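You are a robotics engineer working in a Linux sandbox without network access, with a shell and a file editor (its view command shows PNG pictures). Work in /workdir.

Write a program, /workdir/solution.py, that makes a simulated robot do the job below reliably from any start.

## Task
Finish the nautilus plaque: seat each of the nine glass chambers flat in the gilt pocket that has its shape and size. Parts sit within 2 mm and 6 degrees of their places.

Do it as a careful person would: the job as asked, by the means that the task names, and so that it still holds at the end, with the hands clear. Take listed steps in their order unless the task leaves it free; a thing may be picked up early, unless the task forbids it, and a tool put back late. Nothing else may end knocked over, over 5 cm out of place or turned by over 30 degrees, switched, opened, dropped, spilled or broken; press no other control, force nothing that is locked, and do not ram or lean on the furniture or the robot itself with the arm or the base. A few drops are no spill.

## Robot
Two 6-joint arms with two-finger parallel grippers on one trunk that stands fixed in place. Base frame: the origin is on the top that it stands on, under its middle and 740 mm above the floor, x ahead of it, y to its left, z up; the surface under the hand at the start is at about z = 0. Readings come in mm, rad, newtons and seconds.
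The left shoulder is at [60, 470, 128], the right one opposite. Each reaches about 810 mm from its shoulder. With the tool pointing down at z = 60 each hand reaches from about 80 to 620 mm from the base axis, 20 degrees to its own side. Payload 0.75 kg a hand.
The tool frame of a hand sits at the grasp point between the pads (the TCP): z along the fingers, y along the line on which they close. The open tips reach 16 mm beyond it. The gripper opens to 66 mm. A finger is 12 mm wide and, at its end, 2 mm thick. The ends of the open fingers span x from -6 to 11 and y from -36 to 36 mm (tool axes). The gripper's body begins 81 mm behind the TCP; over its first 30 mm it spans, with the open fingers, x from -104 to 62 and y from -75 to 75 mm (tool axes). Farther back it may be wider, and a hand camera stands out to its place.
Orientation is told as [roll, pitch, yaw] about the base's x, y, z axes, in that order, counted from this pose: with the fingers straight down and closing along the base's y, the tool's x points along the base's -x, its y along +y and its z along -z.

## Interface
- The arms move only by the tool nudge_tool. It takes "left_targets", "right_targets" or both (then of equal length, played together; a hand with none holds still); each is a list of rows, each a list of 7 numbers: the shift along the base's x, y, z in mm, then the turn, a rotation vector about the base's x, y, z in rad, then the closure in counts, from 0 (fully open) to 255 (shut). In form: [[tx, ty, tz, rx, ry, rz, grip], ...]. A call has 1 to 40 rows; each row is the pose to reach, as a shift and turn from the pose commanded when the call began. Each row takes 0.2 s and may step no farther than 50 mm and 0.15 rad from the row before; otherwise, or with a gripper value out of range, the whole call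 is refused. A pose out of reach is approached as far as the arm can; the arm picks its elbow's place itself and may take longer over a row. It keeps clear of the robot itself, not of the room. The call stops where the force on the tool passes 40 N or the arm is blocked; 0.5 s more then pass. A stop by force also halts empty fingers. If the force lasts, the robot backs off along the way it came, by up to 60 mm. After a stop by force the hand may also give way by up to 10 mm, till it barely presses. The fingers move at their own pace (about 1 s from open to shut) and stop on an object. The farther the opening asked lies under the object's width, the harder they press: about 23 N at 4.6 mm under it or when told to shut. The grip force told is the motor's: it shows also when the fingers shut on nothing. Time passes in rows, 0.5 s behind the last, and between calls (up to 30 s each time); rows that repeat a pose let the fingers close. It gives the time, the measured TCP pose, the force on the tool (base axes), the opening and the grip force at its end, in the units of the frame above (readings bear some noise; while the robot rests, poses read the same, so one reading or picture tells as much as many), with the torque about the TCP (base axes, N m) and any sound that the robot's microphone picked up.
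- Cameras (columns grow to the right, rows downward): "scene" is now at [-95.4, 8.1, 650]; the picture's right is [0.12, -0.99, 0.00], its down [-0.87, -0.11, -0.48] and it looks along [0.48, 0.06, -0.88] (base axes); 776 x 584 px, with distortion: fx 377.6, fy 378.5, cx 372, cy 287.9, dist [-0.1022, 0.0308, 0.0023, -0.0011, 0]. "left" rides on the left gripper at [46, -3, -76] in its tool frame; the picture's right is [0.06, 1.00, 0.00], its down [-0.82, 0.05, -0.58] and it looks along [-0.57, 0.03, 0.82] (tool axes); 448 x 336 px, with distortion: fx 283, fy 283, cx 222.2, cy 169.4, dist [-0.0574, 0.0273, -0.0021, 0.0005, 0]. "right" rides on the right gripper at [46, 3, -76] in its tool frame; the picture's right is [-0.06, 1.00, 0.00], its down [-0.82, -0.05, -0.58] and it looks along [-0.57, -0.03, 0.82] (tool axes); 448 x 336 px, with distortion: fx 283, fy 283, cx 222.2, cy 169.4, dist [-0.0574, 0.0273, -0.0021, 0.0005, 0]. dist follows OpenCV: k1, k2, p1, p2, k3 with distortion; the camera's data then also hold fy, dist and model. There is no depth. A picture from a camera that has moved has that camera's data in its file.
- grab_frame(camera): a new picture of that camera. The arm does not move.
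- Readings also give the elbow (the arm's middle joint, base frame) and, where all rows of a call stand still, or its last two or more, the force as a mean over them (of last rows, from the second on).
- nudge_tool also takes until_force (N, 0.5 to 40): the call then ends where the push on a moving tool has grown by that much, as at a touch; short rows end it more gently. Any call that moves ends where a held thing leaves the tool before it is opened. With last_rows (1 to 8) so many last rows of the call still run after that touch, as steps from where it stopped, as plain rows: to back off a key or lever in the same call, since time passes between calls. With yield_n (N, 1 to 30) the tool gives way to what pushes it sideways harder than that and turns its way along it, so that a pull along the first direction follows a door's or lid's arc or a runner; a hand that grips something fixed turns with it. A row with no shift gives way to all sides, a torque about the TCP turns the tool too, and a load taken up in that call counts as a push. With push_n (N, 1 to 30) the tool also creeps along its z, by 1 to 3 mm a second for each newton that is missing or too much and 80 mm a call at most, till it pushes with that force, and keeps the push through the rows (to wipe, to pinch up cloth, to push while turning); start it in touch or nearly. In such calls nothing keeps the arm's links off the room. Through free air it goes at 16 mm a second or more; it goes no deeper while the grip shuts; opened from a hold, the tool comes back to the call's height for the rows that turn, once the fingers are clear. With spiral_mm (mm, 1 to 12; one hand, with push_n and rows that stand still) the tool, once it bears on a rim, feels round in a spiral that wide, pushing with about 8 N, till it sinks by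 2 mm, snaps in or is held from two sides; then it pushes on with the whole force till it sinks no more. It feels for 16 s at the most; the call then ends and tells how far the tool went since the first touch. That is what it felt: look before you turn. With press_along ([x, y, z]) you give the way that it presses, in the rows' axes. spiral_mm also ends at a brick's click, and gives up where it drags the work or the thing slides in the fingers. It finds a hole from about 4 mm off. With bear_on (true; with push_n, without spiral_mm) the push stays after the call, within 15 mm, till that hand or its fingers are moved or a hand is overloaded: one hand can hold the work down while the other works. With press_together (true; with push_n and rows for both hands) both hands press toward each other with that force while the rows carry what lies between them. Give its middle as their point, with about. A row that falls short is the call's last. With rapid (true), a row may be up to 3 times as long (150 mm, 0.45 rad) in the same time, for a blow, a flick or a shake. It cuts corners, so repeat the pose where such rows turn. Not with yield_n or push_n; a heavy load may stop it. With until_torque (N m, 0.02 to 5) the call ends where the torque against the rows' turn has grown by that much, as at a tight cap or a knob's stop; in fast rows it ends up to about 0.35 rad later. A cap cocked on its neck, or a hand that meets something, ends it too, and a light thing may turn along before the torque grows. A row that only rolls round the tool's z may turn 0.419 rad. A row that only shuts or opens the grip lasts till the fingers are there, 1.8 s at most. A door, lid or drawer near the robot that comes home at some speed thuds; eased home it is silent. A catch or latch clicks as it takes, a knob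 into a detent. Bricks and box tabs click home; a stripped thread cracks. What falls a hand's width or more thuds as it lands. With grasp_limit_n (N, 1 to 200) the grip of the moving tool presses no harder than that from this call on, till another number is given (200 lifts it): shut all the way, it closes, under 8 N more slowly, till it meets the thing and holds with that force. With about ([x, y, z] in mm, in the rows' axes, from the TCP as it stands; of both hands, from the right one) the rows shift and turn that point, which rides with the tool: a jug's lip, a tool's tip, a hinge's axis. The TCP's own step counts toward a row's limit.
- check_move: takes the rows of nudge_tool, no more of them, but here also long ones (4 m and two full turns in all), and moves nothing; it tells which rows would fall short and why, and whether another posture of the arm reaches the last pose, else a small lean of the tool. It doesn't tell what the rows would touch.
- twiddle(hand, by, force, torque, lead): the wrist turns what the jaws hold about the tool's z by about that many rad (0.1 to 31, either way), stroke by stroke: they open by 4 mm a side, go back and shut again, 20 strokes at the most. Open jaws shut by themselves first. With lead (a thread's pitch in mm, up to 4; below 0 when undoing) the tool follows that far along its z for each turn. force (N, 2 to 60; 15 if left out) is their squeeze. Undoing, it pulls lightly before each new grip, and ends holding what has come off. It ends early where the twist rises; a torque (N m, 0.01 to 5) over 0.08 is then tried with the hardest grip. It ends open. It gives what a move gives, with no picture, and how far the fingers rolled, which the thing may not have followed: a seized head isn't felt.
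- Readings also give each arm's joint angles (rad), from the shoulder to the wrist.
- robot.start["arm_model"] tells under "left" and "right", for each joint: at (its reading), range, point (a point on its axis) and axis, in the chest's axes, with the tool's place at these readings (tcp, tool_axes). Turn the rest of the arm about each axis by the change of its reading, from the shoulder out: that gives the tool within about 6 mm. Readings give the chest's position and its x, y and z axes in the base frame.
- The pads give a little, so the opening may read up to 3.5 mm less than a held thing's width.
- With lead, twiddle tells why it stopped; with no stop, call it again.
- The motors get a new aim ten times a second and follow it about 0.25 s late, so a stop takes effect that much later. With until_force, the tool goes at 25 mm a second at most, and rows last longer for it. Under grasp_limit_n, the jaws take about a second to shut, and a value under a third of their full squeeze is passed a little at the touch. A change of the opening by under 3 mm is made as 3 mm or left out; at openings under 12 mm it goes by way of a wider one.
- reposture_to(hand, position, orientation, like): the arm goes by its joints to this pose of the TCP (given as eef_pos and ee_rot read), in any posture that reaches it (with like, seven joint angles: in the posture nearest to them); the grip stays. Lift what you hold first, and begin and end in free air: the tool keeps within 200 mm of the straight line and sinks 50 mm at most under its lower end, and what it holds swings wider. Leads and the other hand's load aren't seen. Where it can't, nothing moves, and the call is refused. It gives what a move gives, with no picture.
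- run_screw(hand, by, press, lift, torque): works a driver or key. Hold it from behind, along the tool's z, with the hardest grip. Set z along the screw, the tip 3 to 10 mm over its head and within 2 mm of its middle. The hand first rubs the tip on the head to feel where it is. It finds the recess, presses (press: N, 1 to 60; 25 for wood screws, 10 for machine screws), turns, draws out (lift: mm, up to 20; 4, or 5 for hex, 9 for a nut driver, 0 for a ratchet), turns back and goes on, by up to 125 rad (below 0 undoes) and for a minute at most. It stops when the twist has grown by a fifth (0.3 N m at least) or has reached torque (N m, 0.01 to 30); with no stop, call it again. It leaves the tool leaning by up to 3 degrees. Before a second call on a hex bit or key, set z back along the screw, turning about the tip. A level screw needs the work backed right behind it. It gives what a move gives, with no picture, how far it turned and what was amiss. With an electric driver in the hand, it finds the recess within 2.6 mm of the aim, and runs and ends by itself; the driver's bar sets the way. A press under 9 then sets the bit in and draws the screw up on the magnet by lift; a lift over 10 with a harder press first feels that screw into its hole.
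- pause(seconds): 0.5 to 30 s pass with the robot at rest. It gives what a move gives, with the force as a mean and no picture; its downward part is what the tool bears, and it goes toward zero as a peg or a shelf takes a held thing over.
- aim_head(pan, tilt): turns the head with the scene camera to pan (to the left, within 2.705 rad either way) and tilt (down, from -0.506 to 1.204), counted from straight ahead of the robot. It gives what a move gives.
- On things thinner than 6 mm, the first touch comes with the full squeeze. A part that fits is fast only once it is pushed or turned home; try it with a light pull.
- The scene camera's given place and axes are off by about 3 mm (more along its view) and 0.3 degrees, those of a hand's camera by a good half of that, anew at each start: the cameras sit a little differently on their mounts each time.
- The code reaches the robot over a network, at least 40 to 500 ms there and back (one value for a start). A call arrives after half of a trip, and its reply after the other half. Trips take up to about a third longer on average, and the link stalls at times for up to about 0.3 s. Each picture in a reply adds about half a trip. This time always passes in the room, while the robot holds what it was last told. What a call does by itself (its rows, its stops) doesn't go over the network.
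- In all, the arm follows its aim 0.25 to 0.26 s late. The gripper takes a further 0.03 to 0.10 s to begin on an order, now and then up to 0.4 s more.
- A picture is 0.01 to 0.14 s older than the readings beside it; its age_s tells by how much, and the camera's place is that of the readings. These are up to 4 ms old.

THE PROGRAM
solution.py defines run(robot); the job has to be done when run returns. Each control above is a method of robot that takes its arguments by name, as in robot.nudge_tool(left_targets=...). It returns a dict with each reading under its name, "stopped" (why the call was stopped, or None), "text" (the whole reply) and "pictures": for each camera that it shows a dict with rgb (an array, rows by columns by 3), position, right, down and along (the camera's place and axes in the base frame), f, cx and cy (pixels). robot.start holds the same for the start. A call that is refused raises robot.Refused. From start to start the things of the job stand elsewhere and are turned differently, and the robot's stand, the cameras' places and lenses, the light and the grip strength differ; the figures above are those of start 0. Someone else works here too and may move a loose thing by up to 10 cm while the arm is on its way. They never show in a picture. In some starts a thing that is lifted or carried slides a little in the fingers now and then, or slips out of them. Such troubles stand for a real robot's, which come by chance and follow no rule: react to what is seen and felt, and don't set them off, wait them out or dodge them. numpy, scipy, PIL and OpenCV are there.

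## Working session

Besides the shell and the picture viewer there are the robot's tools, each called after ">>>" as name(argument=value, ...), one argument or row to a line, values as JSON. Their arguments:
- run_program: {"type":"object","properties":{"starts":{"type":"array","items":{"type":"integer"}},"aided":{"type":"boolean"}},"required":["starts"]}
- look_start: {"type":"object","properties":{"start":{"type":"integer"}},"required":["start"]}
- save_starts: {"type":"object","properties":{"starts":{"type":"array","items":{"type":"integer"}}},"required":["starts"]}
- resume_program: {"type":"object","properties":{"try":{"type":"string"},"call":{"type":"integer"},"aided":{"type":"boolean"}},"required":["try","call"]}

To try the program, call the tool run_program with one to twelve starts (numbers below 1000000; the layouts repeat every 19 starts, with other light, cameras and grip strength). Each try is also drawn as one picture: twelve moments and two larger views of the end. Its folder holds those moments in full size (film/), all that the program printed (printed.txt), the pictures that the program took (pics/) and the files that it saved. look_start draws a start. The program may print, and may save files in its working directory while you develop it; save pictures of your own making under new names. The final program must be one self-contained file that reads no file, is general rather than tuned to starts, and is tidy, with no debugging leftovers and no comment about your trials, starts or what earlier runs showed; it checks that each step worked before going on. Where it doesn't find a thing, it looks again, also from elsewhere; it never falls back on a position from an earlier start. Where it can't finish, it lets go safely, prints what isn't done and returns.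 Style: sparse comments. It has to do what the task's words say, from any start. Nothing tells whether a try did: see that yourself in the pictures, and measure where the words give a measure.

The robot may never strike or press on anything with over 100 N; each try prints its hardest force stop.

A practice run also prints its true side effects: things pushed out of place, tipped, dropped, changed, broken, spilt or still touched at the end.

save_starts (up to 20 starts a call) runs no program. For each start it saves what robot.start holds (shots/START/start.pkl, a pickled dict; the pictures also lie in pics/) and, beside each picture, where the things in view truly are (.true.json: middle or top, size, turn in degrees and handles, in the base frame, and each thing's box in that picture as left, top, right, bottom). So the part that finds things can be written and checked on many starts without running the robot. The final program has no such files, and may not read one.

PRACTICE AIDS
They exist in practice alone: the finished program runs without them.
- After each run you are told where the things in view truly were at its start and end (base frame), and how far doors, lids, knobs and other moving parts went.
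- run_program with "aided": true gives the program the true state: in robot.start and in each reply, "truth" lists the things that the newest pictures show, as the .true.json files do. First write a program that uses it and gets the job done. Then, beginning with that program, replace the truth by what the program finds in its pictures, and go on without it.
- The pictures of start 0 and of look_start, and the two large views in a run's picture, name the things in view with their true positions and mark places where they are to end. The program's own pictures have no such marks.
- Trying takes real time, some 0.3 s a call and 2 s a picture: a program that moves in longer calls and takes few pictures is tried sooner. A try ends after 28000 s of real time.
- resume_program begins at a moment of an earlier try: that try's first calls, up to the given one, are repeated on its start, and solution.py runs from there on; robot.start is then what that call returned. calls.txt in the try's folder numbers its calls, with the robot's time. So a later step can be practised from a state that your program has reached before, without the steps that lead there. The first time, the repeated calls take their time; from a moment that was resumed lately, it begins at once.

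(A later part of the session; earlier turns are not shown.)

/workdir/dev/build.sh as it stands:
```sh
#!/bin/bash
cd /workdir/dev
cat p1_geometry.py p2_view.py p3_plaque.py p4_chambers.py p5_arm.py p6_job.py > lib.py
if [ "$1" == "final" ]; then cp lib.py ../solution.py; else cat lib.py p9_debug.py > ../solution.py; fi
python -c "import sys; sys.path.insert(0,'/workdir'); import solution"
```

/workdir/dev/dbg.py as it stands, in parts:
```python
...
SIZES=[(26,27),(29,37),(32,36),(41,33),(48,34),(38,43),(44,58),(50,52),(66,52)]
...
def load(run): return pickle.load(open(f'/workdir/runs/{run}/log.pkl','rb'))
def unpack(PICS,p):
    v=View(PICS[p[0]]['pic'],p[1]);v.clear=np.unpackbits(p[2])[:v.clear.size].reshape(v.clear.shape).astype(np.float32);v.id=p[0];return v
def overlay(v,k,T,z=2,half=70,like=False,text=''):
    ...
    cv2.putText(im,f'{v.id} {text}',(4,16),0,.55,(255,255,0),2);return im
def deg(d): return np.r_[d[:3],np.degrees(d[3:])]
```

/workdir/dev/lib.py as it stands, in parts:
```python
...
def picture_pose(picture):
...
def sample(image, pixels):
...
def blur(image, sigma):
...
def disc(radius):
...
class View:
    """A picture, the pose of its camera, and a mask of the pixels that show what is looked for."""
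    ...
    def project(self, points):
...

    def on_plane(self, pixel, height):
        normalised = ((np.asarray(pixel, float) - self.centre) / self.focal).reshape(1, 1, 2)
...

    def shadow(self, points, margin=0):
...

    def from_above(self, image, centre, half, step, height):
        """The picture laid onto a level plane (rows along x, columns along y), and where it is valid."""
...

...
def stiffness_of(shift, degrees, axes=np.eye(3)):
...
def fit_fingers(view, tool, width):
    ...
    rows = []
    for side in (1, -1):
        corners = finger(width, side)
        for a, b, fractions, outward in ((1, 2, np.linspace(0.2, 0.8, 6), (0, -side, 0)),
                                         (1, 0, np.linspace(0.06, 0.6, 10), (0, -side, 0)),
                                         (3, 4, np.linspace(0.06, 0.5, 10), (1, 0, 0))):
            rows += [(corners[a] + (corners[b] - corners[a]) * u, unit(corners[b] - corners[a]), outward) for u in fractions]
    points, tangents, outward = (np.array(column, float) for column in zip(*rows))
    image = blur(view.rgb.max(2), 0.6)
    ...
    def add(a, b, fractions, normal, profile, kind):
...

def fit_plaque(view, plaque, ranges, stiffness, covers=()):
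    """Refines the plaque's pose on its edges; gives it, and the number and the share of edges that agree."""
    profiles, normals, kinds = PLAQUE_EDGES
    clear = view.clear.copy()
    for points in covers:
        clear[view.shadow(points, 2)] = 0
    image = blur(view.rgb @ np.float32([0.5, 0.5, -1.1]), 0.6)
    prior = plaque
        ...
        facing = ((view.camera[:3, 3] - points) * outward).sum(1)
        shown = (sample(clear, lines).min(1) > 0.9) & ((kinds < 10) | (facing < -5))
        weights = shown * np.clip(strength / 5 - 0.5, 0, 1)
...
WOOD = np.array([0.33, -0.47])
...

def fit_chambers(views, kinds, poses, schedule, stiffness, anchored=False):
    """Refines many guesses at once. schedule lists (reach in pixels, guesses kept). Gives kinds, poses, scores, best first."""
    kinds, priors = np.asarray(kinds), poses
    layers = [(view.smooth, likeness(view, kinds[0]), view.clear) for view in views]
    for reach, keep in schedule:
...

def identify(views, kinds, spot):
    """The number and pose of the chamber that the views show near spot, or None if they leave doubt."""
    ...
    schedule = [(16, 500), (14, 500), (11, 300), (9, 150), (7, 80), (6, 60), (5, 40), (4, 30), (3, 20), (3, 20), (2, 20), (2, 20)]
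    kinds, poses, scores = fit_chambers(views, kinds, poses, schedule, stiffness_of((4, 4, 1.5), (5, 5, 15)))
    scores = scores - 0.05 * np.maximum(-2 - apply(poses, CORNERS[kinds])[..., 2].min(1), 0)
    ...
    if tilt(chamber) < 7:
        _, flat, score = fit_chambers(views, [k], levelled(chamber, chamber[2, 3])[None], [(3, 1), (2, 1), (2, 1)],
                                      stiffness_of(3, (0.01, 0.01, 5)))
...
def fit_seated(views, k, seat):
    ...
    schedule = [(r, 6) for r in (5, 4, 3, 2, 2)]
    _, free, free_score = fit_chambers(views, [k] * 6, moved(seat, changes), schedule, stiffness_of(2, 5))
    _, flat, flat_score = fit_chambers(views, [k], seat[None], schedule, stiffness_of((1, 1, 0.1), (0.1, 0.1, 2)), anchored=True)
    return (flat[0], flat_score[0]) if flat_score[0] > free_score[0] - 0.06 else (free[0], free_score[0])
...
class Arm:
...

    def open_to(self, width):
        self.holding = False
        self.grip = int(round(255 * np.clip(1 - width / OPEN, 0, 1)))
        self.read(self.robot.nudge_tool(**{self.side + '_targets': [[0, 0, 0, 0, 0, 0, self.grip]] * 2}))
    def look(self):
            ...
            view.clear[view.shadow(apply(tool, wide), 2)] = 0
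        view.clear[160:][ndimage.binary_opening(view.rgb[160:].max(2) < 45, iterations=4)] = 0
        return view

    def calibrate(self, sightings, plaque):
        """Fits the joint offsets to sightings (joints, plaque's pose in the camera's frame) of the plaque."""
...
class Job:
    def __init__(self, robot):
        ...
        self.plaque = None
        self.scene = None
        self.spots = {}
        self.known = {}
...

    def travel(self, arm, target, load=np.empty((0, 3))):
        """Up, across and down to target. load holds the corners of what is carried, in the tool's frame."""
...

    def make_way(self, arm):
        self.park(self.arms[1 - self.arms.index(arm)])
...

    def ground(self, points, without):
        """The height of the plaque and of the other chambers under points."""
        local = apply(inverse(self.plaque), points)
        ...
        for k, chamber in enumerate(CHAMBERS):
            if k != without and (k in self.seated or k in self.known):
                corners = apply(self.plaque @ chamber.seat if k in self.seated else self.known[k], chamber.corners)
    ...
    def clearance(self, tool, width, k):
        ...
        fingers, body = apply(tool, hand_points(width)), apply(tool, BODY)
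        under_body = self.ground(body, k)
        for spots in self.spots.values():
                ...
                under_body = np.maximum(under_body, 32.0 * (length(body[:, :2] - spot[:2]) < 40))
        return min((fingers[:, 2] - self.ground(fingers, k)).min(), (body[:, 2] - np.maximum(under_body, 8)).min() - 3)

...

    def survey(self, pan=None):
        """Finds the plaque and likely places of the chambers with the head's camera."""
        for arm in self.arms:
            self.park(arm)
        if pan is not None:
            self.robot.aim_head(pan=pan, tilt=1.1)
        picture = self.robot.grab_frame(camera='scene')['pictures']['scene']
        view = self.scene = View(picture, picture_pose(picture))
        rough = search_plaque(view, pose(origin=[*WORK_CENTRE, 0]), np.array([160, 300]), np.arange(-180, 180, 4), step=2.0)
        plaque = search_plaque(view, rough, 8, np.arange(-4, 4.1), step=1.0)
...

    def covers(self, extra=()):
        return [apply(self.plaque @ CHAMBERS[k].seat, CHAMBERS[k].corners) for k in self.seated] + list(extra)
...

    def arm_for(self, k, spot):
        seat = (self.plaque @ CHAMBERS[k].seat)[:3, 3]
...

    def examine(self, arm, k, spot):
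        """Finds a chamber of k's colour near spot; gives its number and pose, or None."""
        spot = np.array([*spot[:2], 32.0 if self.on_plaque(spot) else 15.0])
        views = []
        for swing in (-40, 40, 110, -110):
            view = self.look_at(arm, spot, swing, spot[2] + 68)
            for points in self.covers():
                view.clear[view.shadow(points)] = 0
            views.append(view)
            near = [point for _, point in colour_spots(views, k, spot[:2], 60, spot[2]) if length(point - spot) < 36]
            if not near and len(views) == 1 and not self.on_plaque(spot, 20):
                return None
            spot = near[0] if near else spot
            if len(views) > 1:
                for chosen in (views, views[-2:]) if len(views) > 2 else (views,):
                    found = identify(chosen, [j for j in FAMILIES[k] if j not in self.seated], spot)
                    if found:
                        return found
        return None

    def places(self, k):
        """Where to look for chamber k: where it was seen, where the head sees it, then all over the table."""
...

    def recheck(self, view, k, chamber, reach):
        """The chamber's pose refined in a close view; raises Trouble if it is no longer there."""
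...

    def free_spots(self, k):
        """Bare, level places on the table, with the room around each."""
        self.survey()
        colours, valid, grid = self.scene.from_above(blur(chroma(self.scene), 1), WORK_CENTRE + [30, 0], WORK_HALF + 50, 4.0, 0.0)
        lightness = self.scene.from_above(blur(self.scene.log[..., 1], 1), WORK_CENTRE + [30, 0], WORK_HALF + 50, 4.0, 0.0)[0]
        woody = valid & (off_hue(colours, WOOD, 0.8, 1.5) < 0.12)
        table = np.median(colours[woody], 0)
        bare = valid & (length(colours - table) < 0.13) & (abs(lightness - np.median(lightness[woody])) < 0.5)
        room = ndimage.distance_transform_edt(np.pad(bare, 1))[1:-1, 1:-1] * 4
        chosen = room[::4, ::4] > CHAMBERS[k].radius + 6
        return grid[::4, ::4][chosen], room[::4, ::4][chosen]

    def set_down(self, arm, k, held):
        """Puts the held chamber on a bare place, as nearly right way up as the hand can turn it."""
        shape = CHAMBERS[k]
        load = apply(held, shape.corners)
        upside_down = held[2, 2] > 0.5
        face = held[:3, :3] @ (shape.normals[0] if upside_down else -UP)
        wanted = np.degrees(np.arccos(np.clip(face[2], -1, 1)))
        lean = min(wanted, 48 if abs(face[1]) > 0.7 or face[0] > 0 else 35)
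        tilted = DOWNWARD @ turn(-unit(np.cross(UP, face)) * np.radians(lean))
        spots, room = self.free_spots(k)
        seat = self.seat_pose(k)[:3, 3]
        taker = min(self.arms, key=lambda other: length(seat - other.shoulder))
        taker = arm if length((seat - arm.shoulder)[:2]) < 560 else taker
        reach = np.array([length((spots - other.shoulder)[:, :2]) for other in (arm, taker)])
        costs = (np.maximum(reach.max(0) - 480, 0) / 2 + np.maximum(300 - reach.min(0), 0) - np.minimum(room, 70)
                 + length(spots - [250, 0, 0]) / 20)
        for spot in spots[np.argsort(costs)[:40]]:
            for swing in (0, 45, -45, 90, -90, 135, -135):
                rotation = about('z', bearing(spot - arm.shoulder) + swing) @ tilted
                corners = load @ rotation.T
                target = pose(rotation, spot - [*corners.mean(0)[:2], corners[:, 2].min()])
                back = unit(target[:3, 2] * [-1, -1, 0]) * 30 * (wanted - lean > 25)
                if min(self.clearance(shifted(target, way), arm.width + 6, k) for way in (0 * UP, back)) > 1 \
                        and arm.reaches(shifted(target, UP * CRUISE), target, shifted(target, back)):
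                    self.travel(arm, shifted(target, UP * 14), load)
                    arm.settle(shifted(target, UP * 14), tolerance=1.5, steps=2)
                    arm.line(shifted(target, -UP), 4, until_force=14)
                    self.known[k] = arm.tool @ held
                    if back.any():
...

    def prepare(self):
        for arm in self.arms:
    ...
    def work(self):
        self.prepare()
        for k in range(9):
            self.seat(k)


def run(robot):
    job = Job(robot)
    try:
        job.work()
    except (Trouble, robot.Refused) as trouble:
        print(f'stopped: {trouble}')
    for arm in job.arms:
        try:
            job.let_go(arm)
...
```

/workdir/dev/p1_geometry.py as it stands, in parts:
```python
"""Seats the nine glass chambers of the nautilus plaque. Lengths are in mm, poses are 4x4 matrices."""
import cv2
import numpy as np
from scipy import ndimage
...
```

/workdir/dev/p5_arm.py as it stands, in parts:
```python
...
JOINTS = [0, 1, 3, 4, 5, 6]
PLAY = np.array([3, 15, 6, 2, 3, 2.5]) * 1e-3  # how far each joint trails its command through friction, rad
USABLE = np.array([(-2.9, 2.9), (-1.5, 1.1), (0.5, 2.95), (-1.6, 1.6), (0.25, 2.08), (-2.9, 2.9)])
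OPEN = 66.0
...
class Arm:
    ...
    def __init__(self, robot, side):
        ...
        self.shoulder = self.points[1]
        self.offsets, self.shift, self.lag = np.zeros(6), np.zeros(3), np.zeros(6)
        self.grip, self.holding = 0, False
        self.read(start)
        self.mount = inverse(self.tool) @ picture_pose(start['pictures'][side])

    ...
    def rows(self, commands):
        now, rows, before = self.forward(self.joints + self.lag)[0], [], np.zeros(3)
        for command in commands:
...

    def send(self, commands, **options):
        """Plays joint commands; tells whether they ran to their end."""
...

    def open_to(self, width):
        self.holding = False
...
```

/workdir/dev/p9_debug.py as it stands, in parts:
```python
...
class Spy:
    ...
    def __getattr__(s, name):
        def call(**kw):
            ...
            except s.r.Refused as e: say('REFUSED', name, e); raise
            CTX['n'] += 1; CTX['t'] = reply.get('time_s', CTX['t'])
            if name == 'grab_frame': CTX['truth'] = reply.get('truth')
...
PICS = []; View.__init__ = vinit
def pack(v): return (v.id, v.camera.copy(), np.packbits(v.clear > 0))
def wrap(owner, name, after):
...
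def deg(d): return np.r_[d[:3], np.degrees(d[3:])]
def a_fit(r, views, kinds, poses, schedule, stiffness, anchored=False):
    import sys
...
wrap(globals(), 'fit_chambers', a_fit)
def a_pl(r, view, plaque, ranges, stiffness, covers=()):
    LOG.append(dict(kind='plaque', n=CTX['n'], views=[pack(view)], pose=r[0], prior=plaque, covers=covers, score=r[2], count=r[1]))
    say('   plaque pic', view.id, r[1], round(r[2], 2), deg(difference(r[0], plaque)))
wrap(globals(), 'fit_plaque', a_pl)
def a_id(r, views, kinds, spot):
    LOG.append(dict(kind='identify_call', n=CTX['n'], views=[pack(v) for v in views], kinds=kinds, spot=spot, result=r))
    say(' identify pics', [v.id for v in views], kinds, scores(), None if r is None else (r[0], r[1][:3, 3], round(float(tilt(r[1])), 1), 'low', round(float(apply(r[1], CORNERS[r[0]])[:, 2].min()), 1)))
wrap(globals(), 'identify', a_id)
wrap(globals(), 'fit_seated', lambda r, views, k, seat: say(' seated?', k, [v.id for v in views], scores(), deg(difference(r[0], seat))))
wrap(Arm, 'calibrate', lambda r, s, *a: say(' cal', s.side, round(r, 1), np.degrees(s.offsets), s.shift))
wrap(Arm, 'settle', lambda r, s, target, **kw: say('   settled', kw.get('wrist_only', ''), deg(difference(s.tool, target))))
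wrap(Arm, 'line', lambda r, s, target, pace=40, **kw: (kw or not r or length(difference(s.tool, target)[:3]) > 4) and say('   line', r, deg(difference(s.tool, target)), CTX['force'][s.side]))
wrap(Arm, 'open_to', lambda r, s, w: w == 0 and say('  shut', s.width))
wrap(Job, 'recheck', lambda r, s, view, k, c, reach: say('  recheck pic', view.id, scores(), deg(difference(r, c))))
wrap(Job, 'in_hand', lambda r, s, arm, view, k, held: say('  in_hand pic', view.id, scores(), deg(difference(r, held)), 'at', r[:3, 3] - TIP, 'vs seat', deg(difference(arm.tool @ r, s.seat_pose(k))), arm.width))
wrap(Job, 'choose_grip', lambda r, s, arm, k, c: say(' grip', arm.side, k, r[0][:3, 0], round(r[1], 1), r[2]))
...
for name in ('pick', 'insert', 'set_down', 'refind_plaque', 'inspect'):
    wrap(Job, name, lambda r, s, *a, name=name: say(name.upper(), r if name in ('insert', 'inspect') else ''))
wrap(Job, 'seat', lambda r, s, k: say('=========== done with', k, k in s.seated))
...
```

```bash
cd /workdir/dev; cp p5_arm.py old/p5_arm_v2.py; cp p6_job.py old/p6_job_v2.py; cp p4_chambers.py old/p4_v2.py
python - <<'EOF'
import re
s=open('p5_arm.py').read()
s=s.replace('''PLAY = np.array([3, 15, 6, 2, 3, 2.5]) * 1e-3  # how far each joint trails its command through friction, rad
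''','''# A joint rests within PLAY of its command less SAG (rad, at 450 mm reach; second rows: per 100 mm more).
SAG = np.array([[0, -18, -7, 0, -1, 0], [0, -5, 0, 0, 0, 0]]) * 1e-3
PLAY = np.array([[2.9, 13, 7.1, 1.5, 3.1, 2.6], [0, 2.9, 0, 0, 0, 0]]) * 1e-3
LEAST_STEP = np.array([0.8, 2, 1.2, 1.2, 1.2, 2]) * 1e-3
''')
s=s.replace('''        self.offsets, self.shift, self.lag = np.zeros(6), np.zeros(3), np.zeros(6)
        self.grip, self.holding = 0, False
        self.read(start)
''','''        self.offsets, self.shift = np.zeros(6), np.zeros(3)
        self.grip, self.holding = 0, False
        self.read(start)
        self.command, self.unsure = self.joints + 0.77 * self.give(self.joints)[0], False
''')
s=s.replace("now, rows, before = self.forward(self.joints + self.lag)[0], [], np.zeros(3)","now, rows, before = self.forward(self.command)[0], [], np.zeros(3)")
a=s.index("    def send(self");b=s.index("    def open_to(self")
s=s[:a]+'''    def give(self, joints):
        far = [1, (length((self.forward(joints)[0][:3, 3] - self.shoulder)[:2]) - 450) / 100]
        return far @ SAG, far @ PLAY

    def send(self, commands, learn, **options):
        """Plays joint commands; tells whether they ran to their end. learn is the weight given to the miss."""
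        expected = self.joints
        for command in commands:
            sag, play = self.give(command)
            expected = np.clip(expected, command - sag - play, command - sag + play)
        reply = self.robot.nudge_tool(**{self.side + '_targets': self.rows(commands)}, **options)
        self.read(reply)
        if reply['stopped']:
            self.command, self.unsure = self.joints + self.give(self.joints)[0], True
        else:
            self.command, self.unsure = commands[-1] + (self.unsure or learn) * (self.joints - expected), False
        if self.holding and self.width < self.holding - 5:
            self.holding = False
            raise Trouble('it slipped out of the fingers')
        return not reply['stopped']

    def follow(self, path, learn, **options):
        """Takes the joints along a path, leading each by its sag and its friction."""
        sag, play = self.give(self.joints)
        reached, side, commands = self.joints, np.clip((self.command - sag - self.joints) / play, -1, 1), [self.command]
        for joints in [*path, path[-1]]:
            step = joints - reached
            moving = (abs(step) > LEAST_STEP) | (step * side >= 0) & (abs(side) == 1)
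            reached, side = np.where(moving, joints, reached), np.where(moving & (step != 0), np.sign(step), side)
            side = np.where(moving, side, np.clip(side, -0.6, 0.6))
            sag, play = self.give(joints)
            command = reached + sag + side * play
            jump = difference(self.forward(command)[0], self.forward(commands[-1])[0])
            commands += list(np.linspace(commands[-1], command, int(max(length(jump[:3]) / 44, length(jump[3:]) / 0.135)) + 2)[1:])
        while len(commands) > 1:
            swept = np.cumsum(abs(np.diff(commands, axis=0))[:, [0, 3, 4, 5]].sum(1))
            count = min(40, int(np.searchsorted(swept, 2.8)))
            if not self.send(commands[1:count + 1], learn if count == len(swept) else 0, **options):
                return False
            commands = commands[count:]
        return True

    def line(self, target, pace=40.0, learn=0.25, **options):
        """Goes straight to target at up to pace mm a row; tells whether it was not stopped."""
        start, goal = self.joints, self.joints_for(target, 0.2)
        if goal is None:
            raise Trouble('a pose is out of reach')
        origin, sweep = self.tool[:3, 3], abs(goal - start)
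        count = int(1.6 * max(length(target[:3, 3] - origin) / pace, sweep[3:].sum() / 0.125, (sweep[3:].sum() + sweep[0]) / 0.135)) + 2
        path = []
        for u in (1 - np.cos(np.linspace(0, np.pi, count + 1)[1:])) / 2:
            between = start + (goal - start) * u
            joints = self.solve(pose(self.tool_at(between)[:3, :3], origin + (target[:3, 3] - origin) * u), between)
            path.append(between if joints is None else joints)
        return self.follow(path, learn, **options)

    def go(self, target, pace=40.0, learn=0.25):
        if not self.line(target, pace, learn):
            raise Trouble('the arm was stopped on its way')

    def rise(self, height, pace):
        """Goes up by height; where that is out of reach, it draws in towards the shoulder as well."""
        inwards = unit((self.shoulder - self.tool[:3, 3]) * [1, 1, 0])
        targets = [shifted(self.tool, UP * height + inwards * way) for way in (0, 5, 10, 20, 35, 60)]
        self.go(next((target for target in targets if self.joints_for(target, 0.05) is not None), targets[0]), pace)

    def settle(self, target, across=0.7, along=1.0, steps=3):
        for _ in range(steps):
            error = difference(target, self.tool)
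            if length(error[:2]) < across and abs(error[2]) < along and length(error[3:]) < 0.015:
                return
            self.go(target, 5, learn=0.7)

    def trim(self, target):
        """Corrects sideways with the wrist alone, whose joints stick far less than the heavy ones."""
        weights = np.array([1, 1, 0.1, 10, 10, 60])
        for _ in range(3):
            error = difference(target, self.tool)
            if length(error[:2]) < 0.35 and abs(error[5]) < 0.012:
                return
            jacobian = self.forward(self.joints + self.offsets)[1][:, 3:]
            change = np.r_[0, 0, 0, np.linalg.lstsq(jacobian * weights[:, None], error * weights, rcond=None)[0]]
            self.follow([self.joints + change / 2, self.joints + change], 0.7)

'''+s[b:]
open('p5_arm.py','w').write(s)
EOF
grep -n "lag" p5_arm.py p6_job.py p9_debug.py
```

```text
(no output)
```

```bash
cd /workdir/dev; python - <<'EOF'
def sub(f,pairs):
    s=open(f).read()
    for a,b in pairs:
        assert s.count(a)==1,(f,a,s.count(a))
        s=s.replace(a,b)
    open(f,'w').write(s)
def between(f,a,b,new):
    s=open(f).read();i=s.index(a);j=s.index(b,i);open(f,'w').write(s[:i]+new+s[j:])
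sub('p1_geometry.py',[('import cv2\n','import copy\n\nimport cv2\n')])
between('p2_view.py','    def on_plane','    def from_above','''    def without(self, bodies=(), margin=0, fingers=True):
        """A copy with the pixels of convex bodies masked as well."""
        view = copy.copy(self)
        mask = np.zeros(self.clear.shape, np.uint8)
        for points in bodies:
            cv2.fillConvexPoly(mask, cv2.convexHull(np.round(self.project(points) * 8).astype(np.int32)), 1, shift=3)
        view.clear = (self.clear if fingers else self.frame) * (1 - cv2.dilate(mask, disc(margin)))
        return view

''')
sub('p3_plaque.py',[('def fit_plaque(view, plaque, ranges, stiffness, covers=()):','def fit_plaque(view, plaque, ranges, stiffness):'),
('''    clear = view.clear.copy()
    for points in covers:
        clear[view.shadow(points, 2)] = 0
''',''),('sample(clear, lines)','sample(view.clear, lines)')])
sub('p5_arm.py',[('''        for side in (1, -1):
            corners = finger(self.width, side)
            wide = np.vstack([corners, corners[[0, 4]] + 0.4 * (corners[[0, 4]] - corners[[1, 3]])])
            view.clear[view.shadow(apply(tool, wide), 2)] = 0
        view.clear[160:][ndimage.binary_opening(view.rgb[160:].max(2) < 45, iterations=4)] = 0
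        return view
''','''        view.clear[160:][ndimage.binary_opening(view.rgb[160:].max(2) < 45, iterations=4)] = 0
        fingers = [finger(self.width, side) for side in (1, -1)]
        return view.without([apply(tool, np.vstack([f, 1.4 * f[[0, 4]] - 0.4 * f[[1, 3]]])) for f in fingers], 2)
'''),
("        self.grip, self.holding = 0, False\n","        self.grip, self.held, self.load = 0, None, np.empty((0, 3))\n"),
('''        self.read(reply)
        if reply['stopped']:
            self.command, self.unsure = self.joints + self.give(self.joints)[0], True
        else:
            self.command, self.unsure = commands[-1] + (self.unsure or learn) * (self.joints - expected), False
        if self.holding and self.width < self.holding - 5:
            self.holding = False
            raise Trouble('it slipped out of the fingers')
''','''        self.read(reply)
        miss = self.joints - expected
        if reply['stopped']:
            self.command = self.joints + self.give(self.joints)[0]
        else:
            self.command = commands[-1] + miss * (1 if self.unsure or learn and abs(miss).max() > 0.03 else learn)
        self.unsure = bool(reply['stopped'])
        if self.held is not None and self.width < np.ptp(self.load[:, 1]) / 2:
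            self.held, self.load = None, np.empty((0, 3))
            raise Trouble('it slipped out of the fingers')
'''),
('''    def open_to(self, width):
        self.holding = False
''','''    def hold(self, k, held):
        self.held, self.load = held, apply(held, CHAMBERS[k].corners)

    def open_to(self, width):
        self.held, self.load = None, np.empty((0, 3))
''')])

J='p6_job.py'
between(J,'    def travel(self','    def make_way','''    def travel(self, arm, target):
        """Up, across and down to target."""
        self.make_way(arm)
        points = np.vstack([hand_points(arm.width), BODY, arm.load])
        start, end = (CRUISE - apply(T, points)[:, 2].min() for T in (arm.tool, target))
        if start > 4:
            arm.rise(start, 20)
        arm.go(shifted(target, UP * max(end, 0)), 40 if arm.held is None else 30)
        if end > 0.5:
            arm.go(target, 15)

    def park(self, arm):
        target = upright(0, arm.shoulder * [1, 1, 0] + [290, 0, 190])
        if length(arm.tool[:3, 3] - target[:3, 3]) > 40:
            if arm.tool[2, 3] < 70:
                arm.rise(80 - arm.tool[2, 3], 20)
            arm.go(target)

''')
sub(J,[('''        if pan is not None:
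            self.robot.aim_head(pan=pan, tilt=1.1)
        picture = self.robot.grab_frame(camera='scene')['pictures']['scene']
        view = self.scene = View(picture, picture_pose(picture))
''','''        view = self.overview(pan)
'''),
('''    def survey(self, pan=None):
''','''    def overview(self, pan=None):
        if pan is not None:
            self.robot.aim_head(pan=pan, tilt=1.1)
        picture = self.robot.grab_frame(camera='scene')['pictures']['scene']
        return View(picture, picture_pose(picture))

    def survey(self, pan=None):
'''),
("        self.scene = None\n",""),
('''        for arm in self.arms:
            self.park(arm)
        view = self.overview''','''        for arm in self.arms:
            if arm.held is None:
                self.park(arm)
        view = self.overview'''),
])
between(J,'    def covers(self','    def arm_for','''    def track_plaque(self, view, guess, load=(), filled=(), ranges=(6, 4, 3, 2, 2)):
        """The plaque's pose as this view shows it, or None."""
        covers = [apply(self.seat_pose(k, guess), CHAMBERS[k].corners) for k in self.seated | set(filled)]
        seen, count, share = fit_plaque(view.without(covers + ([load] if len(load) else []), 2), guess, ranges,
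                                        stiffness_of((4, 4, 1), (0.3, 0.3, 2)))
        if count < 25 or share < 0.6:
            return None
        self.plaque = levelled(seen, 0)
        return seen

    def refind_plaque(self, arm, filled=()):
        """Looks for the plaque from above, then with the head's camera."""
        for attempt in range(3):
            guess = self.survey(0.25 * (attempt - 1)) if attempt else self.plaque
            centre = guess[:3, 3]
            outward = bearing(centre - arm.shoulder)
            origin = arm.shoulder + about('z', outward)[:, 0] * min(length((centre - arm.shoulder)[:2]) - 70, 520)
            self.travel(arm, upright(outward, [*origin[:2], 120]))
            view = arm.look()
            if arm.held is not None:
                view = view.without([apply(arm.tool, arm.load)], 6)
            for found in (guess, search_plaque(view, guess, 120, np.arange(-36, 37, 2))):
                if self.track_plaque(view, found, (), filled, (8, 6, 4, 3, 2, 2)) is not None:
                    return
        raise Trouble('the plaque is not to be seen')

    def among_walls(self, view, point, others=(), fingers=True):
        """The view without what the pockets' walls and other seated chambers hide of a chamber at point."""
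        view = view.without([apply(self.seat_pose(k), CHAMBERS[k].corners[7:]) for k in others], fingers=fingers)
        if self.on_plaque(point, -8):
            view.lowest = RIM - 1
        return view

''')
between(J,'    def examine(self','    def places','''    def examine(self, arm, k, spot):
        """Finds a chamber of k's colour near spot; gives its number and pose, or None."""
        spot = np.array([*spot[:2], 32.0 if self.on_plaque(spot) else 15.0])
        kinds = [j for j in range(max(FAMILIES[k][0] - 1, 0), min(FAMILIES[k][-1] + 2, 9)) if j not in self.seated]
        views = []
        for swing in (-40, 40, 110, -110):
            views.append(self.look_at(arm, spot, swing, spot[2] + 68))
            masked = [self.among_walls(view, spot, self.seated) for view in views]
            near = [point for _, point in colour_spots(masked, k, spot[:2], 60, spot[2]) if length(point - spot) < 36]
            if not near and not self.on_plaque(spot, 20):
                return None
            spot = near[0] if near else spot
            for chosen in ([], [masked], [masked, masked[-2:]], [masked, masked[-2:], views])[len(views) - 1]:
                found = identify(chosen, k, kinds, spot)
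                if found and all(length(found[1][:3, 3] - self.seat_pose(j)[:3, 3]) > 10 for j in self.seated):
                    return found
        return None

''')
between(J,'    def recheck(self','    def free_spots','''    def recheck(self, arm, k, chamber, reach):
        """The chamber's pose refined in a close view; raises Trouble if it is no longer there."""
        view = self.among_walls(arm.look(), chamber[:3, 3], fingers=False)
        leeway = 0.3 if tilt(chamber) < 4 else 1.5
        _, poses, scores = fit_chambers([view], k, [k], chamber[None], [(r, 1) for r in (reach, 7, 5, 4, 3, 2, 2)],
                                        stiffness_of((3, 3, 1), (leeway, leeway, 3)), anchored=True)
        if scores[0] < 0.45:
            raise Trouble('it is no longer where it was')
        self.known[k] = poses[0]
        return poses[0]

    def pick(self, arm, k, chamber):
        """Grips and lifts chamber k."""
        grip, width, spare = self.choose_grip(arm, k, chamber)
        self.travel(arm, chamber @ grip @ pose(origin=-32 * UP))
        chamber = self.recheck(arm, k, chamber, 10)
        arm.open_to(width + spare)
        above = chamber @ grip @ pose(origin=-15 * UP)
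        arm.go(above, 8)
        arm.settle(above, spare / 8, 2.5)
        for attempt in range(3):
            arm.go(chamber @ grip, 5, learn=0.5 * bool(attempt))
            chamber = self.recheck(arm, k, chamber, 9)
            miss = apply(inverse(chamber @ grip) @ arm.tool, TIP) - TIP
            if abs(miss[2]) < 1.3 + 0.6 * attempt and length(miss[:2]) < 2.5 + attempt:
                break
        else:
            raise Trouble('the fingers did not get round it')
        arm.open_to(0)
        if not width - 5 < arm.width < width + 2:
            raise Trouble('the grip has the wrong width')
        arm.hold(k, squared(inverse(arm.tool) @ chamber))
        arm.rise(30, 12)
        self.in_hand(arm, arm.look(), k, 0.7 if tilt(chamber) < 4 else 3)

    def in_hand(self, arm, view, k, leeway=0.7):
        """Finds how the held chamber lies in the fingers, which may have let it slide."""
        tool = arm.tool
        view, axes = self.among_walls(view, tool[:3, 3], fingers=False), tool[:3, :3]
        changes = np.array([[x, 0, z, 0, pitch, 0] for x in (0, -4, 4, -9, 9) for z in (0, -3, 4) for pitch in (0, -0.25, 0.25)], float)
        _, steady, steady_score = fit_chambers([view], k, [k], (tool @ arm.held)[None], [(r, 1) for r in (8, 6, 4, 3, 2, 2)],
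                                               stiffness_of((2, 0.5, 1.5), (0.7, leeway, 1.5), axes), anchored=True)
        _, slid, slid_score = fit_chambers([view], k, [k] * len(changes), tool @ moved(arm.held, changes),
                                           [(9, 45), (7, 25), (5, 12), (4, 8), (3, 6), (2, 6), (2, 6)],
                                           stiffness_of((5, 0.5, 3), (0.7, 12, 1.5), axes), anchored=True)
        found, score = (slid[0], slid_score[0]) if slid_score[0] > steady_score[0] + 0.1 else (steady[0], steady_score[0])
        if score < 0.35:
            raise Trouble('it is not seen in the fingers')
        arm.hold(k, squared(inverse(tool) @ found))
        self.known[k] = found
        return inverse(tool) @ found

    def fits_seat(self, arm, k):
        """Whether the chamber, as it is held, can be put right down into its pocket."""
        tool = self.seat_pose(k) @ inverse(arm.held)
        return (tool[2, 2] < -0.93 and self.clearance(tool, arm.width, k) > -1.5
                and arm.reaches(shifted(tool, UP * 32), tool))

    def insert(self, arm, k):
        """Lowers the held chamber into its pocket and lets go; tells whether it got that far."""
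        def goal(height):
            return shifted(self.seat_pose(k, plaque), UP * (height - FLOOR)) @ inverse(held)

        def observe():
            view = arm.look()
            now = self.in_hand(arm, view, k)
            return now, self.track_plaque(view, plaque, apply(arm.tool, arm.load))

        plaque, held = self.plaque, arm.held
        for _ in range(4):
            if not self.fits_seat(arm, k):
                return False
            self.travel(arm, goal(CRUISE))
            held, plaque = observe()
            if plaque is None:
                self.refind_plaque(arm)
                plaque = self.plaque
                continue
            if length(difference(goal(CRUISE), arm.tool)[3:]) > 0.1 or self.clearance(goal(FLOOR), arm.width, k) < -1.5:
                continue
            arm.go(goal(41), 8)
            arm.settle(goal(41), 1.0, 2.0)
            arm.go(goal(RIM + 4), 5)
            for _ in range(3):
                held, seen = observe()
                plaque = plaque if seen is None else seen
                miss = length((apply(arm.tool @ held, -THICK / 2 * UP) - self.seat_pose(k, plaque)[:3, 3])[:2])
                if miss < 4:
                    arm.trim(goal(RIM + 4))
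                if not 1.5 < miss < 4:
                    break
            if miss > 4:
                continue
            bottom = shifted(arm.tool, UP * (goal(FLOOR - 1)[2, 3] - arm.tool[2, 3]))
            arm.go(bottom, 3, learn=0)
            if arm.tool[2, 3] > bottom[2, 3] + 2.5:
                arm.go(shifted(bottom, -3 * UP), 3, learn=0)
            held, seen = observe()
            plaque = plaque if seen is None else seen
            heights = apply(inverse(plaque) @ arm.tool @ held, CHAMBERS[k].corners[:7])[:, 2]
            if heights.mean() < FLOOR + 2.5 and heights.max() < RIM - 1.2:
                self.release(arm, 9)
                return True
        return False

    def release(self, arm, spare):
        arm.open_to(arm.width + spare)
        arm.go(arm.tool @ pose(origin=-24 * UP), 6)

''')
between(J,'    def free_spots','    def prepare','''    def free_spots(self, k):
        """Bare, level places on the table, with the room around each."""
        view = self.overview(0.0)
        plan, valid, grid = view.from_above(blur(view.log, 1), WORK_CENTRE + [30, 0], WORK_HALF + 50, 4.0, 0.0)
        colours, lightness = plan[..., [0, 2]] - plan[..., 1:2], plan[..., 1]
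        woody = valid & (off_hue(colours, WOOD, 0.8, 1.5) < 0.12)
        table = np.median(colours[woody], 0)
        bare = valid & (length(colours - table) < 0.13) & (abs(lightness - np.median(lightness[woody])) < 0.5)
        room = ndimage.distance_transform_edt(np.pad(bare, 1))[1:-1, 1:-1] * 4
        chosen = room[::4, ::4] > CHAMBERS[k].radius + 6
        return grid[::4, ::4][chosen], room[::4, ::4][chosen]

    def set_down(self, arm, k):
        """Puts the held chamber on a bare place, as nearly right way up as the hand can turn it."""
        shape = CHAMBERS[k]
        face = arm.held[:3, :3] @ (shape.normals[0] if arm.held[2, 2] > 0.5 else -UP)
        wanted = np.degrees(np.arccos(np.clip(face[2], -1, 1)))
        lean = min(wanted, 48 if abs(face[1]) > 0.7 or face[0] > 0 else 35)
        tilted = DOWNWARD @ turn(-unit(np.cross(UP, face)) * np.radians(lean))
        spots, room = self.free_spots(k)
        seat = self.seat_pose(k)[:3, 3]
        taker = min(self.arms, key=lambda other: length(seat - other.shoulder))
        taker = arm if length((seat - arm.shoulder)[:2]) < 560 else taker
        reach = np.array([length((spots - other.shoulder)[:, :2]) for other in (arm, taker)])
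        costs = (np.maximum(reach.max(0) - 480, 0) / 2 + np.maximum(300 - reach.min(0), 0) - np.minimum(room, 70)
                 + length(spots - [250, 0, 0]) / 20)
        points = np.vstack([arm.load, hand_points(arm.width + 6)])
        for spot in spots[np.argsort(costs)[:40]]:
            for swing in (0, 45, -45, 90, -90, 135, -135):
                rotation = about('z', bearing(spot - arm.shoulder) + swing) @ tilted
                target = pose(rotation, spot - [*(rotation @ arm.load.mean(0))[:2], (points @ rotation[2]).min()])
                back = unit(target[:3, 2] * [-1, -1, 0]) * 30 * (wanted - lean > 25)
                if min(self.clearance(shifted(target, way), arm.width + 6, k) for way in (0 * UP, back)) > -0.1 \\
                        and arm.reaches(shifted(target, UP * CRUISE), target, shifted(target, back)):
                    self.travel(arm, shifted(target, UP * 12))
                    arm.settle(shifted(target, UP * 12), 3, 1.5)
                    arm.go(target, 4, learn=0)
                    self.known[k] = arm.tool @ arm.held
                    if back.any():
                        arm.open_to(arm.width + 6)
                        arm.go(shifted(arm.tool, back + 2 * UP), 5)
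                    else:
                        self.release(arm, 12)
                    return
        raise Trouble('there is no room to put it down')

    def let_go(self, arm):
        """Lowers whatever the hand holds until it rests, opens, and draws back."""
        if arm.held is not None:
            lowest = apply(arm.tool, arm.load)
            drop = (lowest[:, 2] - self.ground(lowest, set(range(9)) - self.seated)).min()
            try:
                arm.line(shifted(arm.tool, -UP * drop), 5, 0, until_force=20)
            except Trouble:
                pass
        if arm.grip == 255:
            arm.open_to(arm.width + 10)
        if arm.tool[2, 3] < 64:
            arm.rise(70 - arm.tool[2, 3], 10)
        if arm.grip:
            arm.open_to(OPEN)

    def is_seated(self, k, chamber):
        shape = CHAMBERS[k]
        miss = difference(chamber @ pose(origin=shape.middle), self.seat_pose(k) @ pose(origin=shape.middle))
        return length(miss[:2]) < 2 and miss[2] < 1.8 and tilt(chamber) < 4.5 and abs(miss[5]) < np.radians(5)

    def inspect(self, arm, kinds):
        """Looks at pockets from several sides and notes which of them hold their chambers seated."""
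        self.seated -= set(kinds)
        views = []
        for swing in (-45, 45, -100, 100):
            spot = np.mean([self.seat_pose(k)[:3, 3] for k in kinds], 0)
            view = self.look_at(arm, spot, swing, 95)
            seen = self.track_plaque(view, self.plaque, filled=kinds)
            if seen is None:
                self.refind_plaque(arm, kinds)
                continue
            views.append((view, inverse(seen) @ view.camera))
            for view, camera in views:
                view.camera = self.plaque @ camera
            for k in set(kinds) - self.seated if len(views) > 1 else ():
                others = (self.seated | set(kinds)) - {k}
                chamber, score = fit_seated([self.among_walls(view, spot, others) for view, _ in views], k, self.seat_pose(k))
                self.known[k] = chamber
                if score > 0.45 and self.is_seated(k, chamber):
                    self.seated.add(k)
                    del self.known[k]
            if self.seated >= set(kinds):
                return

    def seat(self, k):
        for _ in range(8):
            arm, chamber = self.locate(k)
            try:
                self.pick(arm, k, chamber)
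                if self.insert(arm, k):
                    self.let_go(arm)
                    self.inspect(arm, [k])
            except Trouble as trouble:
                print(f'chamber {k + 1}: {trouble}')
            try:
                if arm.held is not None:
                    self.set_down(arm, k)
            finally:
                self.let_go(arm)
            if k in self.seated:
                return

''')
sub(J,[('''        self.prepare()
        for k in range(9):
            self.seat(k)
''','''        self.prepare()
        for _ in range(3):
            for k in sorted(set(range(9)) - self.seated):
                try:
                    self.seat(k)
                except (Trouble, self.robot.Refused) as trouble:
                    print(f'chamber {k + 1}: {trouble}')
            for kinds in ((0, 1, 2), (3, 4, 5), (6, 7, 8)):
                middle = self.seat_pose(kinds[1])[:3, 3]
                self.inspect(min(self.arms, key=lambda arm: length(middle - arm.shoulder)), kinds)
            if len(self.seated) == 9:
                return
'''),
('''    def ground(self, points, without):
        """The height of the plaque and of the other chambers under points."""''','''    def ground(self, points, without):
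        """The height under points of the plaque and of the chambers, but for those numbered in without."""'''),
("if k != without and","if k not in without and"),
("under_body = self.ground(body, k)","under_body = self.ground(body, {k})"),("self.ground(fingers, k)","self.ground(fingers, {k})"),
])
sub('p4_chambers.py',[
('def fit_chambers(views, kinds, poses,','def fit_chambers(views, colour, kinds, poses,'),
('likeness(view, kinds[0])','likeness(view, colour)'),
('def identify(views, kinds, spot):','def identify(views, colour, kinds, spot):'),
('fit_chambers(views, kinds, poses, schedule, stiffness_of((4','fit_chambers(views, colour, kinds, poses, schedule, stiffness_of((4'),
('fit_chambers(views, [k], levelled','fit_chambers(views, colour, [k], levelled'),
('fit_chambers(views, [k] * 6','fit_chambers(views, k, [k] * 6'),('fit_chambers(views, [k], seat[None]','fit_chambers(views, k, [k], seat[None]'),
])
sub('p9_debug.py',[
('def a_fit(r, views, kinds,','def a_fit(r, views, colour, kinds,'),
('def pack(v): return (v.id, v.camera.copy(), np.packbits(v.clear > 0))','def pack(v): return (v.id, v.camera.copy(), np.packbits(v.clear > 0), v.lowest)'),
('def a_pl(r, view, plaque, ranges, stiffness, covers=()):','def a_pl(r, view, plaque, ranges, stiffness):'),(' covers=covers,',''),
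('def a_id(r, views, kinds, spot):','def a_id(r, views, colour, kinds, spot):'),('kinds=kinds, spot=spot','colour=colour, kinds=kinds, spot=spot'),
("wrap(Arm, 'settle', lambda r, s, target, **kw: say('   settled', kw.get('wrist_only', ''), deg(difference(s.tool, target))))",
 "wrap(Arm, 'settle', lambda r, s, target, *a, **kw: say('   settled', deg(difference(s.tool, target))))\nwrap(Arm, 'trim', lambda r, s, target: say('   trimmed', deg(difference(s.tool, target))))"),
("lambda r, s, target, pace=40, **kw: (kw or not r or length(difference(s.tool, target)[:3]) > 4) and say('   line', r,","lambda r, s, target, pace=40, learn=0.25, **kw: say('   line', r, pace, learn,"),
("lambda r, s, view, k, c, reach: say('  recheck pic', view.id, scores(), deg(difference(r, c))))","lambda r, s, arm, k, c, reach: say('  recheck pic', len(PICS) - 1, scores(), deg(difference(r, c)), 'tip', apply(inverse(r) @ arm.tool, TIP), true(k)))"),
("lambda r, s, arm, view, k, held: say('  in_hand pic', view.id, scores(), deg(difference(r, held)), 'at', r[:3, 3] - TIP, 'vs seat', deg(difference(arm.tool @ r, s.seat_pose(k))), arm.width))",
 "lambda r, s, arm, view, k, *a: say('  in_hand pic', view.id, scores(), 'at', r[:3, 3] - TIP, 'pitch %.1f' % np.degrees(np.arcsin(r[0, 2])), 'vs seat', deg(difference(arm.tool @ r, s.seat_pose(k))), arm.width, true(k)))"),
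("def deg(d)","""SIZES = [(26, 27), (29, 37), (32, 36), (41, 33), (48, 34), (38, 43), (44, 58), (50, 52), (66, 52)]
def true(k):
    for t in CTX['truth'] or []:
        if t['name'].endswith('chamber') and tuple(int(v) for v in t['size'][:2]) == SIZES[k]: return 'T %s %s %s' % ([int(v) for v in t['centre']], t['yaw'], t.get('tilt'))
    return ''
def deg(d)"""),
("scores(), deg(difference(r[0], seat))))","scores(), deg(difference(r[0], seat)), true(k)))"),
("name.upper(), r if name in ('insert', 'inspect') else ''","name.upper(), r if name == 'insert' else sorted(s.seated) if name == 'inspect' else ''"),
])
sub('dbg.py',[("v.id=p[0];return v","v.id=p[0];v.lowest=p[3] if len(p)>3 else -np.inf;return v")])
EOF
./build.sh; python -m pyflakes lib.py 2>&1 | head; grep -n "holding\|\.shadow\|covers(" lib.py
```

```text
python3.13: No module named pyflakes
```

```bash
cd /workdir/dev; python - <<'EOF'
def sub(f,pairs):
    s=open(f).read()
    for a,b in pairs:
        assert s.count(a)==1,(f,a,s.count(a))
        s=s.replace(a,b)
    open(f,'w').write(s)
sub('p5_arm.py',[("self.width < np.ptp(self.load[:, 1]) / 2","self.width < np.ptp(self.load[:, 1]) - 7")])
sub('p6_job.py',[('''            for kinds in ((0, 1, 2), (3, 4, 5), (6, 7, 8)):
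                middle = self.seat_pose(kinds[1])[:3, 3]
                self.inspect(min(self.arms, key=lambda arm: length(middle - arm.shoulder)), kinds)
''','''            for k in (1, 4, 7):
                kinds, middle = self.seated & {k - 1, k, k + 1}, self.seat_pose(k)[:3, 3]
                if kinds:
                    self.inspect(min(self.arms, key=lambda arm: length(middle - arm.shoulder)), kinds)
''')])
sub('p9_debug.py',[("            CTX['n'] += 1;","            if len(PICS) > 260: raise SystemError('too many pictures')\n            CTX['n'] += 1;")])
EOF
cat > ed.py <<'EOF'
def sub(f,pairs):
    s=open(f).read()
    for a,b in pairs:
        assert s.count(a)==1,(f,a,s.count(a))
        s=s.replace(a,b)
    open(f,'w').write(s)
def between(f,a,b,new):
    s=open(f).read();i=s.index(a);j=s.index(b,i);open(f,'w').write(s[:i]+new+s[j:])
EOF
./build.sh
```

```text
(no output)
```

>>> run_program(
  starts=[19,21],
  aided=true,
)

```text
start 19: the program ran to its end; ended at 1770 s after 1167 calls; force stops 0; side effects: nautilus chamber9 is still touched; picture: runs/015_start19/film.png
truly, at the start (base frame, mm): teal glass chamber middle [178.0, 152.0, 16.0], turned -155.0 degrees; teal glass chamber middle [255.0, -231.0, 16.0], turned 27.0 degrees; teal glass chamber middle [247.0, 202.0, 16.0], turned -149.0 degrees; blue glass chamber middle [181.0, -234.0, 16.0], turned 43.0 degrees; blue glass chamber middle [186.0, 302.0, 16.0], turned -177.0 degrees; green glass chamber middle [310.0, -310.0, 16.0], turned 72.0 degrees; green glass chamber middle [324.0, 173.0, 16.0], turned 37.0 degrees; white glass chamber middle [197.0, -337.0, 16.0], turned 179.0 degrees; brown glass chamber middle [331.0, 343.0, 16.0], turned 132.0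 degrees; nautilus plaque middle [248.0, -5.0, 13.0], turned -90.0 degrees; left glass chamber board middle [248.0, 245.0, 4.0], turned -90.0 degrees; right glass chamber board middle [248.0, -255.0, 4.0], turned -90.0 degrees
truly, at the end (base frame, mm): teal glass chamber middle [267.0, -42.0, 28.0], turned -90.0 degrees; teal glass chamber middle [292.0, -37.0, 28.0], turned -90.0 degrees; teal glass chamber middle [306.0, -15.0, 28.0], turned -90.0 degrees; blue glass chamber middle [306.0, 19.0, 28.0], turned -90.0 degrees; blue glass chamber middle [291.0, 43.0, 28.0], turned -90.0 degrees; green glass chamber middle [105.0, -138.0, 8.0], turned -2.0 degrees; green glass chamber middle [216.0, 42.0, 28.0], turned -90.0 degrees; white glass chamber middle [198.0, 3.0, 28.0], turned -90.0 degrees; brown glass chamber middle [412.0, 152.0, 8.0], turned 120.0 degrees; left glass chamber board middle [248.0, 245.0, 4.0], turned -90.0 degrees; nautilus plaque middle [248.0, -5.0, 13.0], turned -90.0 degrees; right glass chamber board middle [248.0, -255.0, 4.0], turned -90.0 degrees
chamber 3: it is no longer where it was
chamber 5: it slipped out of the fingers
chamber 6: it is no longer where it was
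chamber 6: it is no longer where it was
chamber 6: it is no longer where it was
chamber 6: it is no longer where it was
chamber 6: it is no longer where it was
chamber 6: it is no longer where it was
chamber 6: it is no longer where it was
chamber 8: it slipped out of the fingers
chamber 6: it is no longer where it was
chamber 6: it is no longer where it was
chamber 6: it is no longer where it was
chamber 6: it is no longer where it was
chamber 6: it is no longer where it was
chamber 6: it is no longer where it was
chamber 6: it is no longer where it was
chamber 6: it is no longer where it was
     ~~~~~~~~~~~^^^^^^^^^^^^^^^^^^^^^^^^
  File "solution.py", line 654, in follow
    if not self.send(commands[1:count + 1], learn if count == len(swept) else 0, **options):
           ~~~~~~~~~^^^^^^^^^^^^^^^^^^^^^^^^^^^^^^^^^^^^^^^^^^^^^^^^^^^^^^^^^^^^^^^^^^^^^^^
  File "solution.py", line 625, in send
    reply = self.robot.nudge_tool(**{self.side + '_targets': self.rows(commands)}, **options)
  File "solution.py", line 1295, in call
    if len(PICS) > 260: raise SystemError('too many pictures')
                        ^^^^^^^^^^^^^^^^^^^^^^^^^^^^^^^^^^^^^^
SystemError: too many pictures

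calls 1165 pics 261 sim 1765 real 1092

start 21: the program ran to its end; ended at 1981 s after 1364 calls; force stops 0; side effects: none; picture: runs/015_start21/film.png
truly, at the start (base frame, mm): teal glass chamber middle [254.0, 162.0, 16.0], turned -127.0 degrees; teal glass chamber middle [322.0, -301.0, 16.0], turned 174.0 degrees; teal glass chamber middle [206.0, 257.0, 16.0], turned 39.0 degrees; blue glass chamber middle [219.0, -161.0, 16.0], turned -81.0 degrees; blue glass chamber middle [156.0, 323.0, 16.0], turned 134.0 degrees; green glass chamber middle [170.0, -351.0, 15.0], turned -19.0 degrees; green glass chamber middle [327.0, 190.0, 16.0], turned -98.0 degrees; white glass chamber middle [165.0, -271.0, 15.0], turned -152.0 degrees; brown glass chamber middle [329.0, 275.0, 16.0], turned 20.0 degrees; nautilus plaque middle [248.0, -5.0, 13.0], turned -90.0 degrees; left glass chamber board middle [248.0, 245.0, 4.0], turned -90.0 degrees; right glass chamber board middle [258.0, -247.0, 4.0], turned -87.0 degrees
truly, at the end (base frame, mm): teal glass chamber middle [268.0, -42.0, 28.0], turned -90.0 degrees; teal glass chamber middle [292.0, -37.0, 28.0], turned -90.0 degrees; teal glass chamber middle [306.0, -15.0, 28.0], turned -90.0 degrees; blue glass chamber middle [307.0, 20.0, 28.0], turned -90.0 degrees; blue glass chamber middle [156.0, 323.0, 16.0], turned 134.0 degrees; green glass chamber middle [249.0, 51.0, 28.0], turned -90.0 degrees; green glass chamber middle [216.0, 41.0, 28.0], turned -90.0 degrees; white glass chamber middle [198.0, 3.0, 28.0], turned -90.0 degrees; brown glass chamber middle [199.0, -45.0, 28.0], turned -90.0 degrees; left glass chamber board middle [248.0, 245.0, 4.0], turned -90.0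 degrees; right glass chamber board middle [258.0, -247.0, 4.0], turned -87.0 degrees; nautilus plaque middle [248.0, -5.0, 13.0], turned -90.0 degrees
chamber 5: it cannot be gripped where it lies
chamber 5: it cannot be gripped where it lies
chamber 5: it cannot be gripped where it lies
chamber 5: it cannot be gripped where it lies
chamber 5: it cannot be gripped where it lies
chamber 5: it cannot be gripped where it lies
chamber 5: it cannot be gripped where it lies
chamber 5: it cannot be gripped where it lies
chamber 5: it cannot be gripped where it lies
chamber 5: it cannot be gripped where it lies
chamber 5: it cannot be gripped where it lies
chamber 5: it cannot be gripped where it lies
chamber 5: it cannot be gripped where it lies
chamber 5: it cannot be gripped where it lies
chamber 5: it cannot be gripped where it lies
chamber 5: it cannot be gripped where it lies
chamber 5: it cannot be gripped where it lies
chamber 5: it cannot be gripped where it lies
chamber 5: it cannot be gripped where it lies
chamber 5: it cannot be gripped where it lies
chamber 5: it cannot be gripped where it lies
chamber 5: it cannot be gripped where it lies
  ~^^^^^^^^^^
  File "solution.py", line 932, in examine
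    views.append(self.look_at(arm, spot, swing, spot[2] + 68))
                 ~~~~~~~~~~~~^^^^^^^^^^^^^^^^^^^^^^^^^^^^^^^^
  File "solution.py", line 795, in look_at
    if arm.reaches(target):
       ~~~~~~~~~~~^^^^^^^^
  File "solution.py", line 610, in reaches
    reply = self.robot.check_move(**{self.side + '_targets': self.rows(path)})
  File "solution.py", line 1295, in call
    if len(PICS) > 260: raise SystemError('too many pictures')
                        ^^^^^^^^^^^^^^^^^^^^^^^^^^^^^^^^^^^^^^
SystemError: too many pictures

calls 1363 pics 261 sim 1980 real 1233
```

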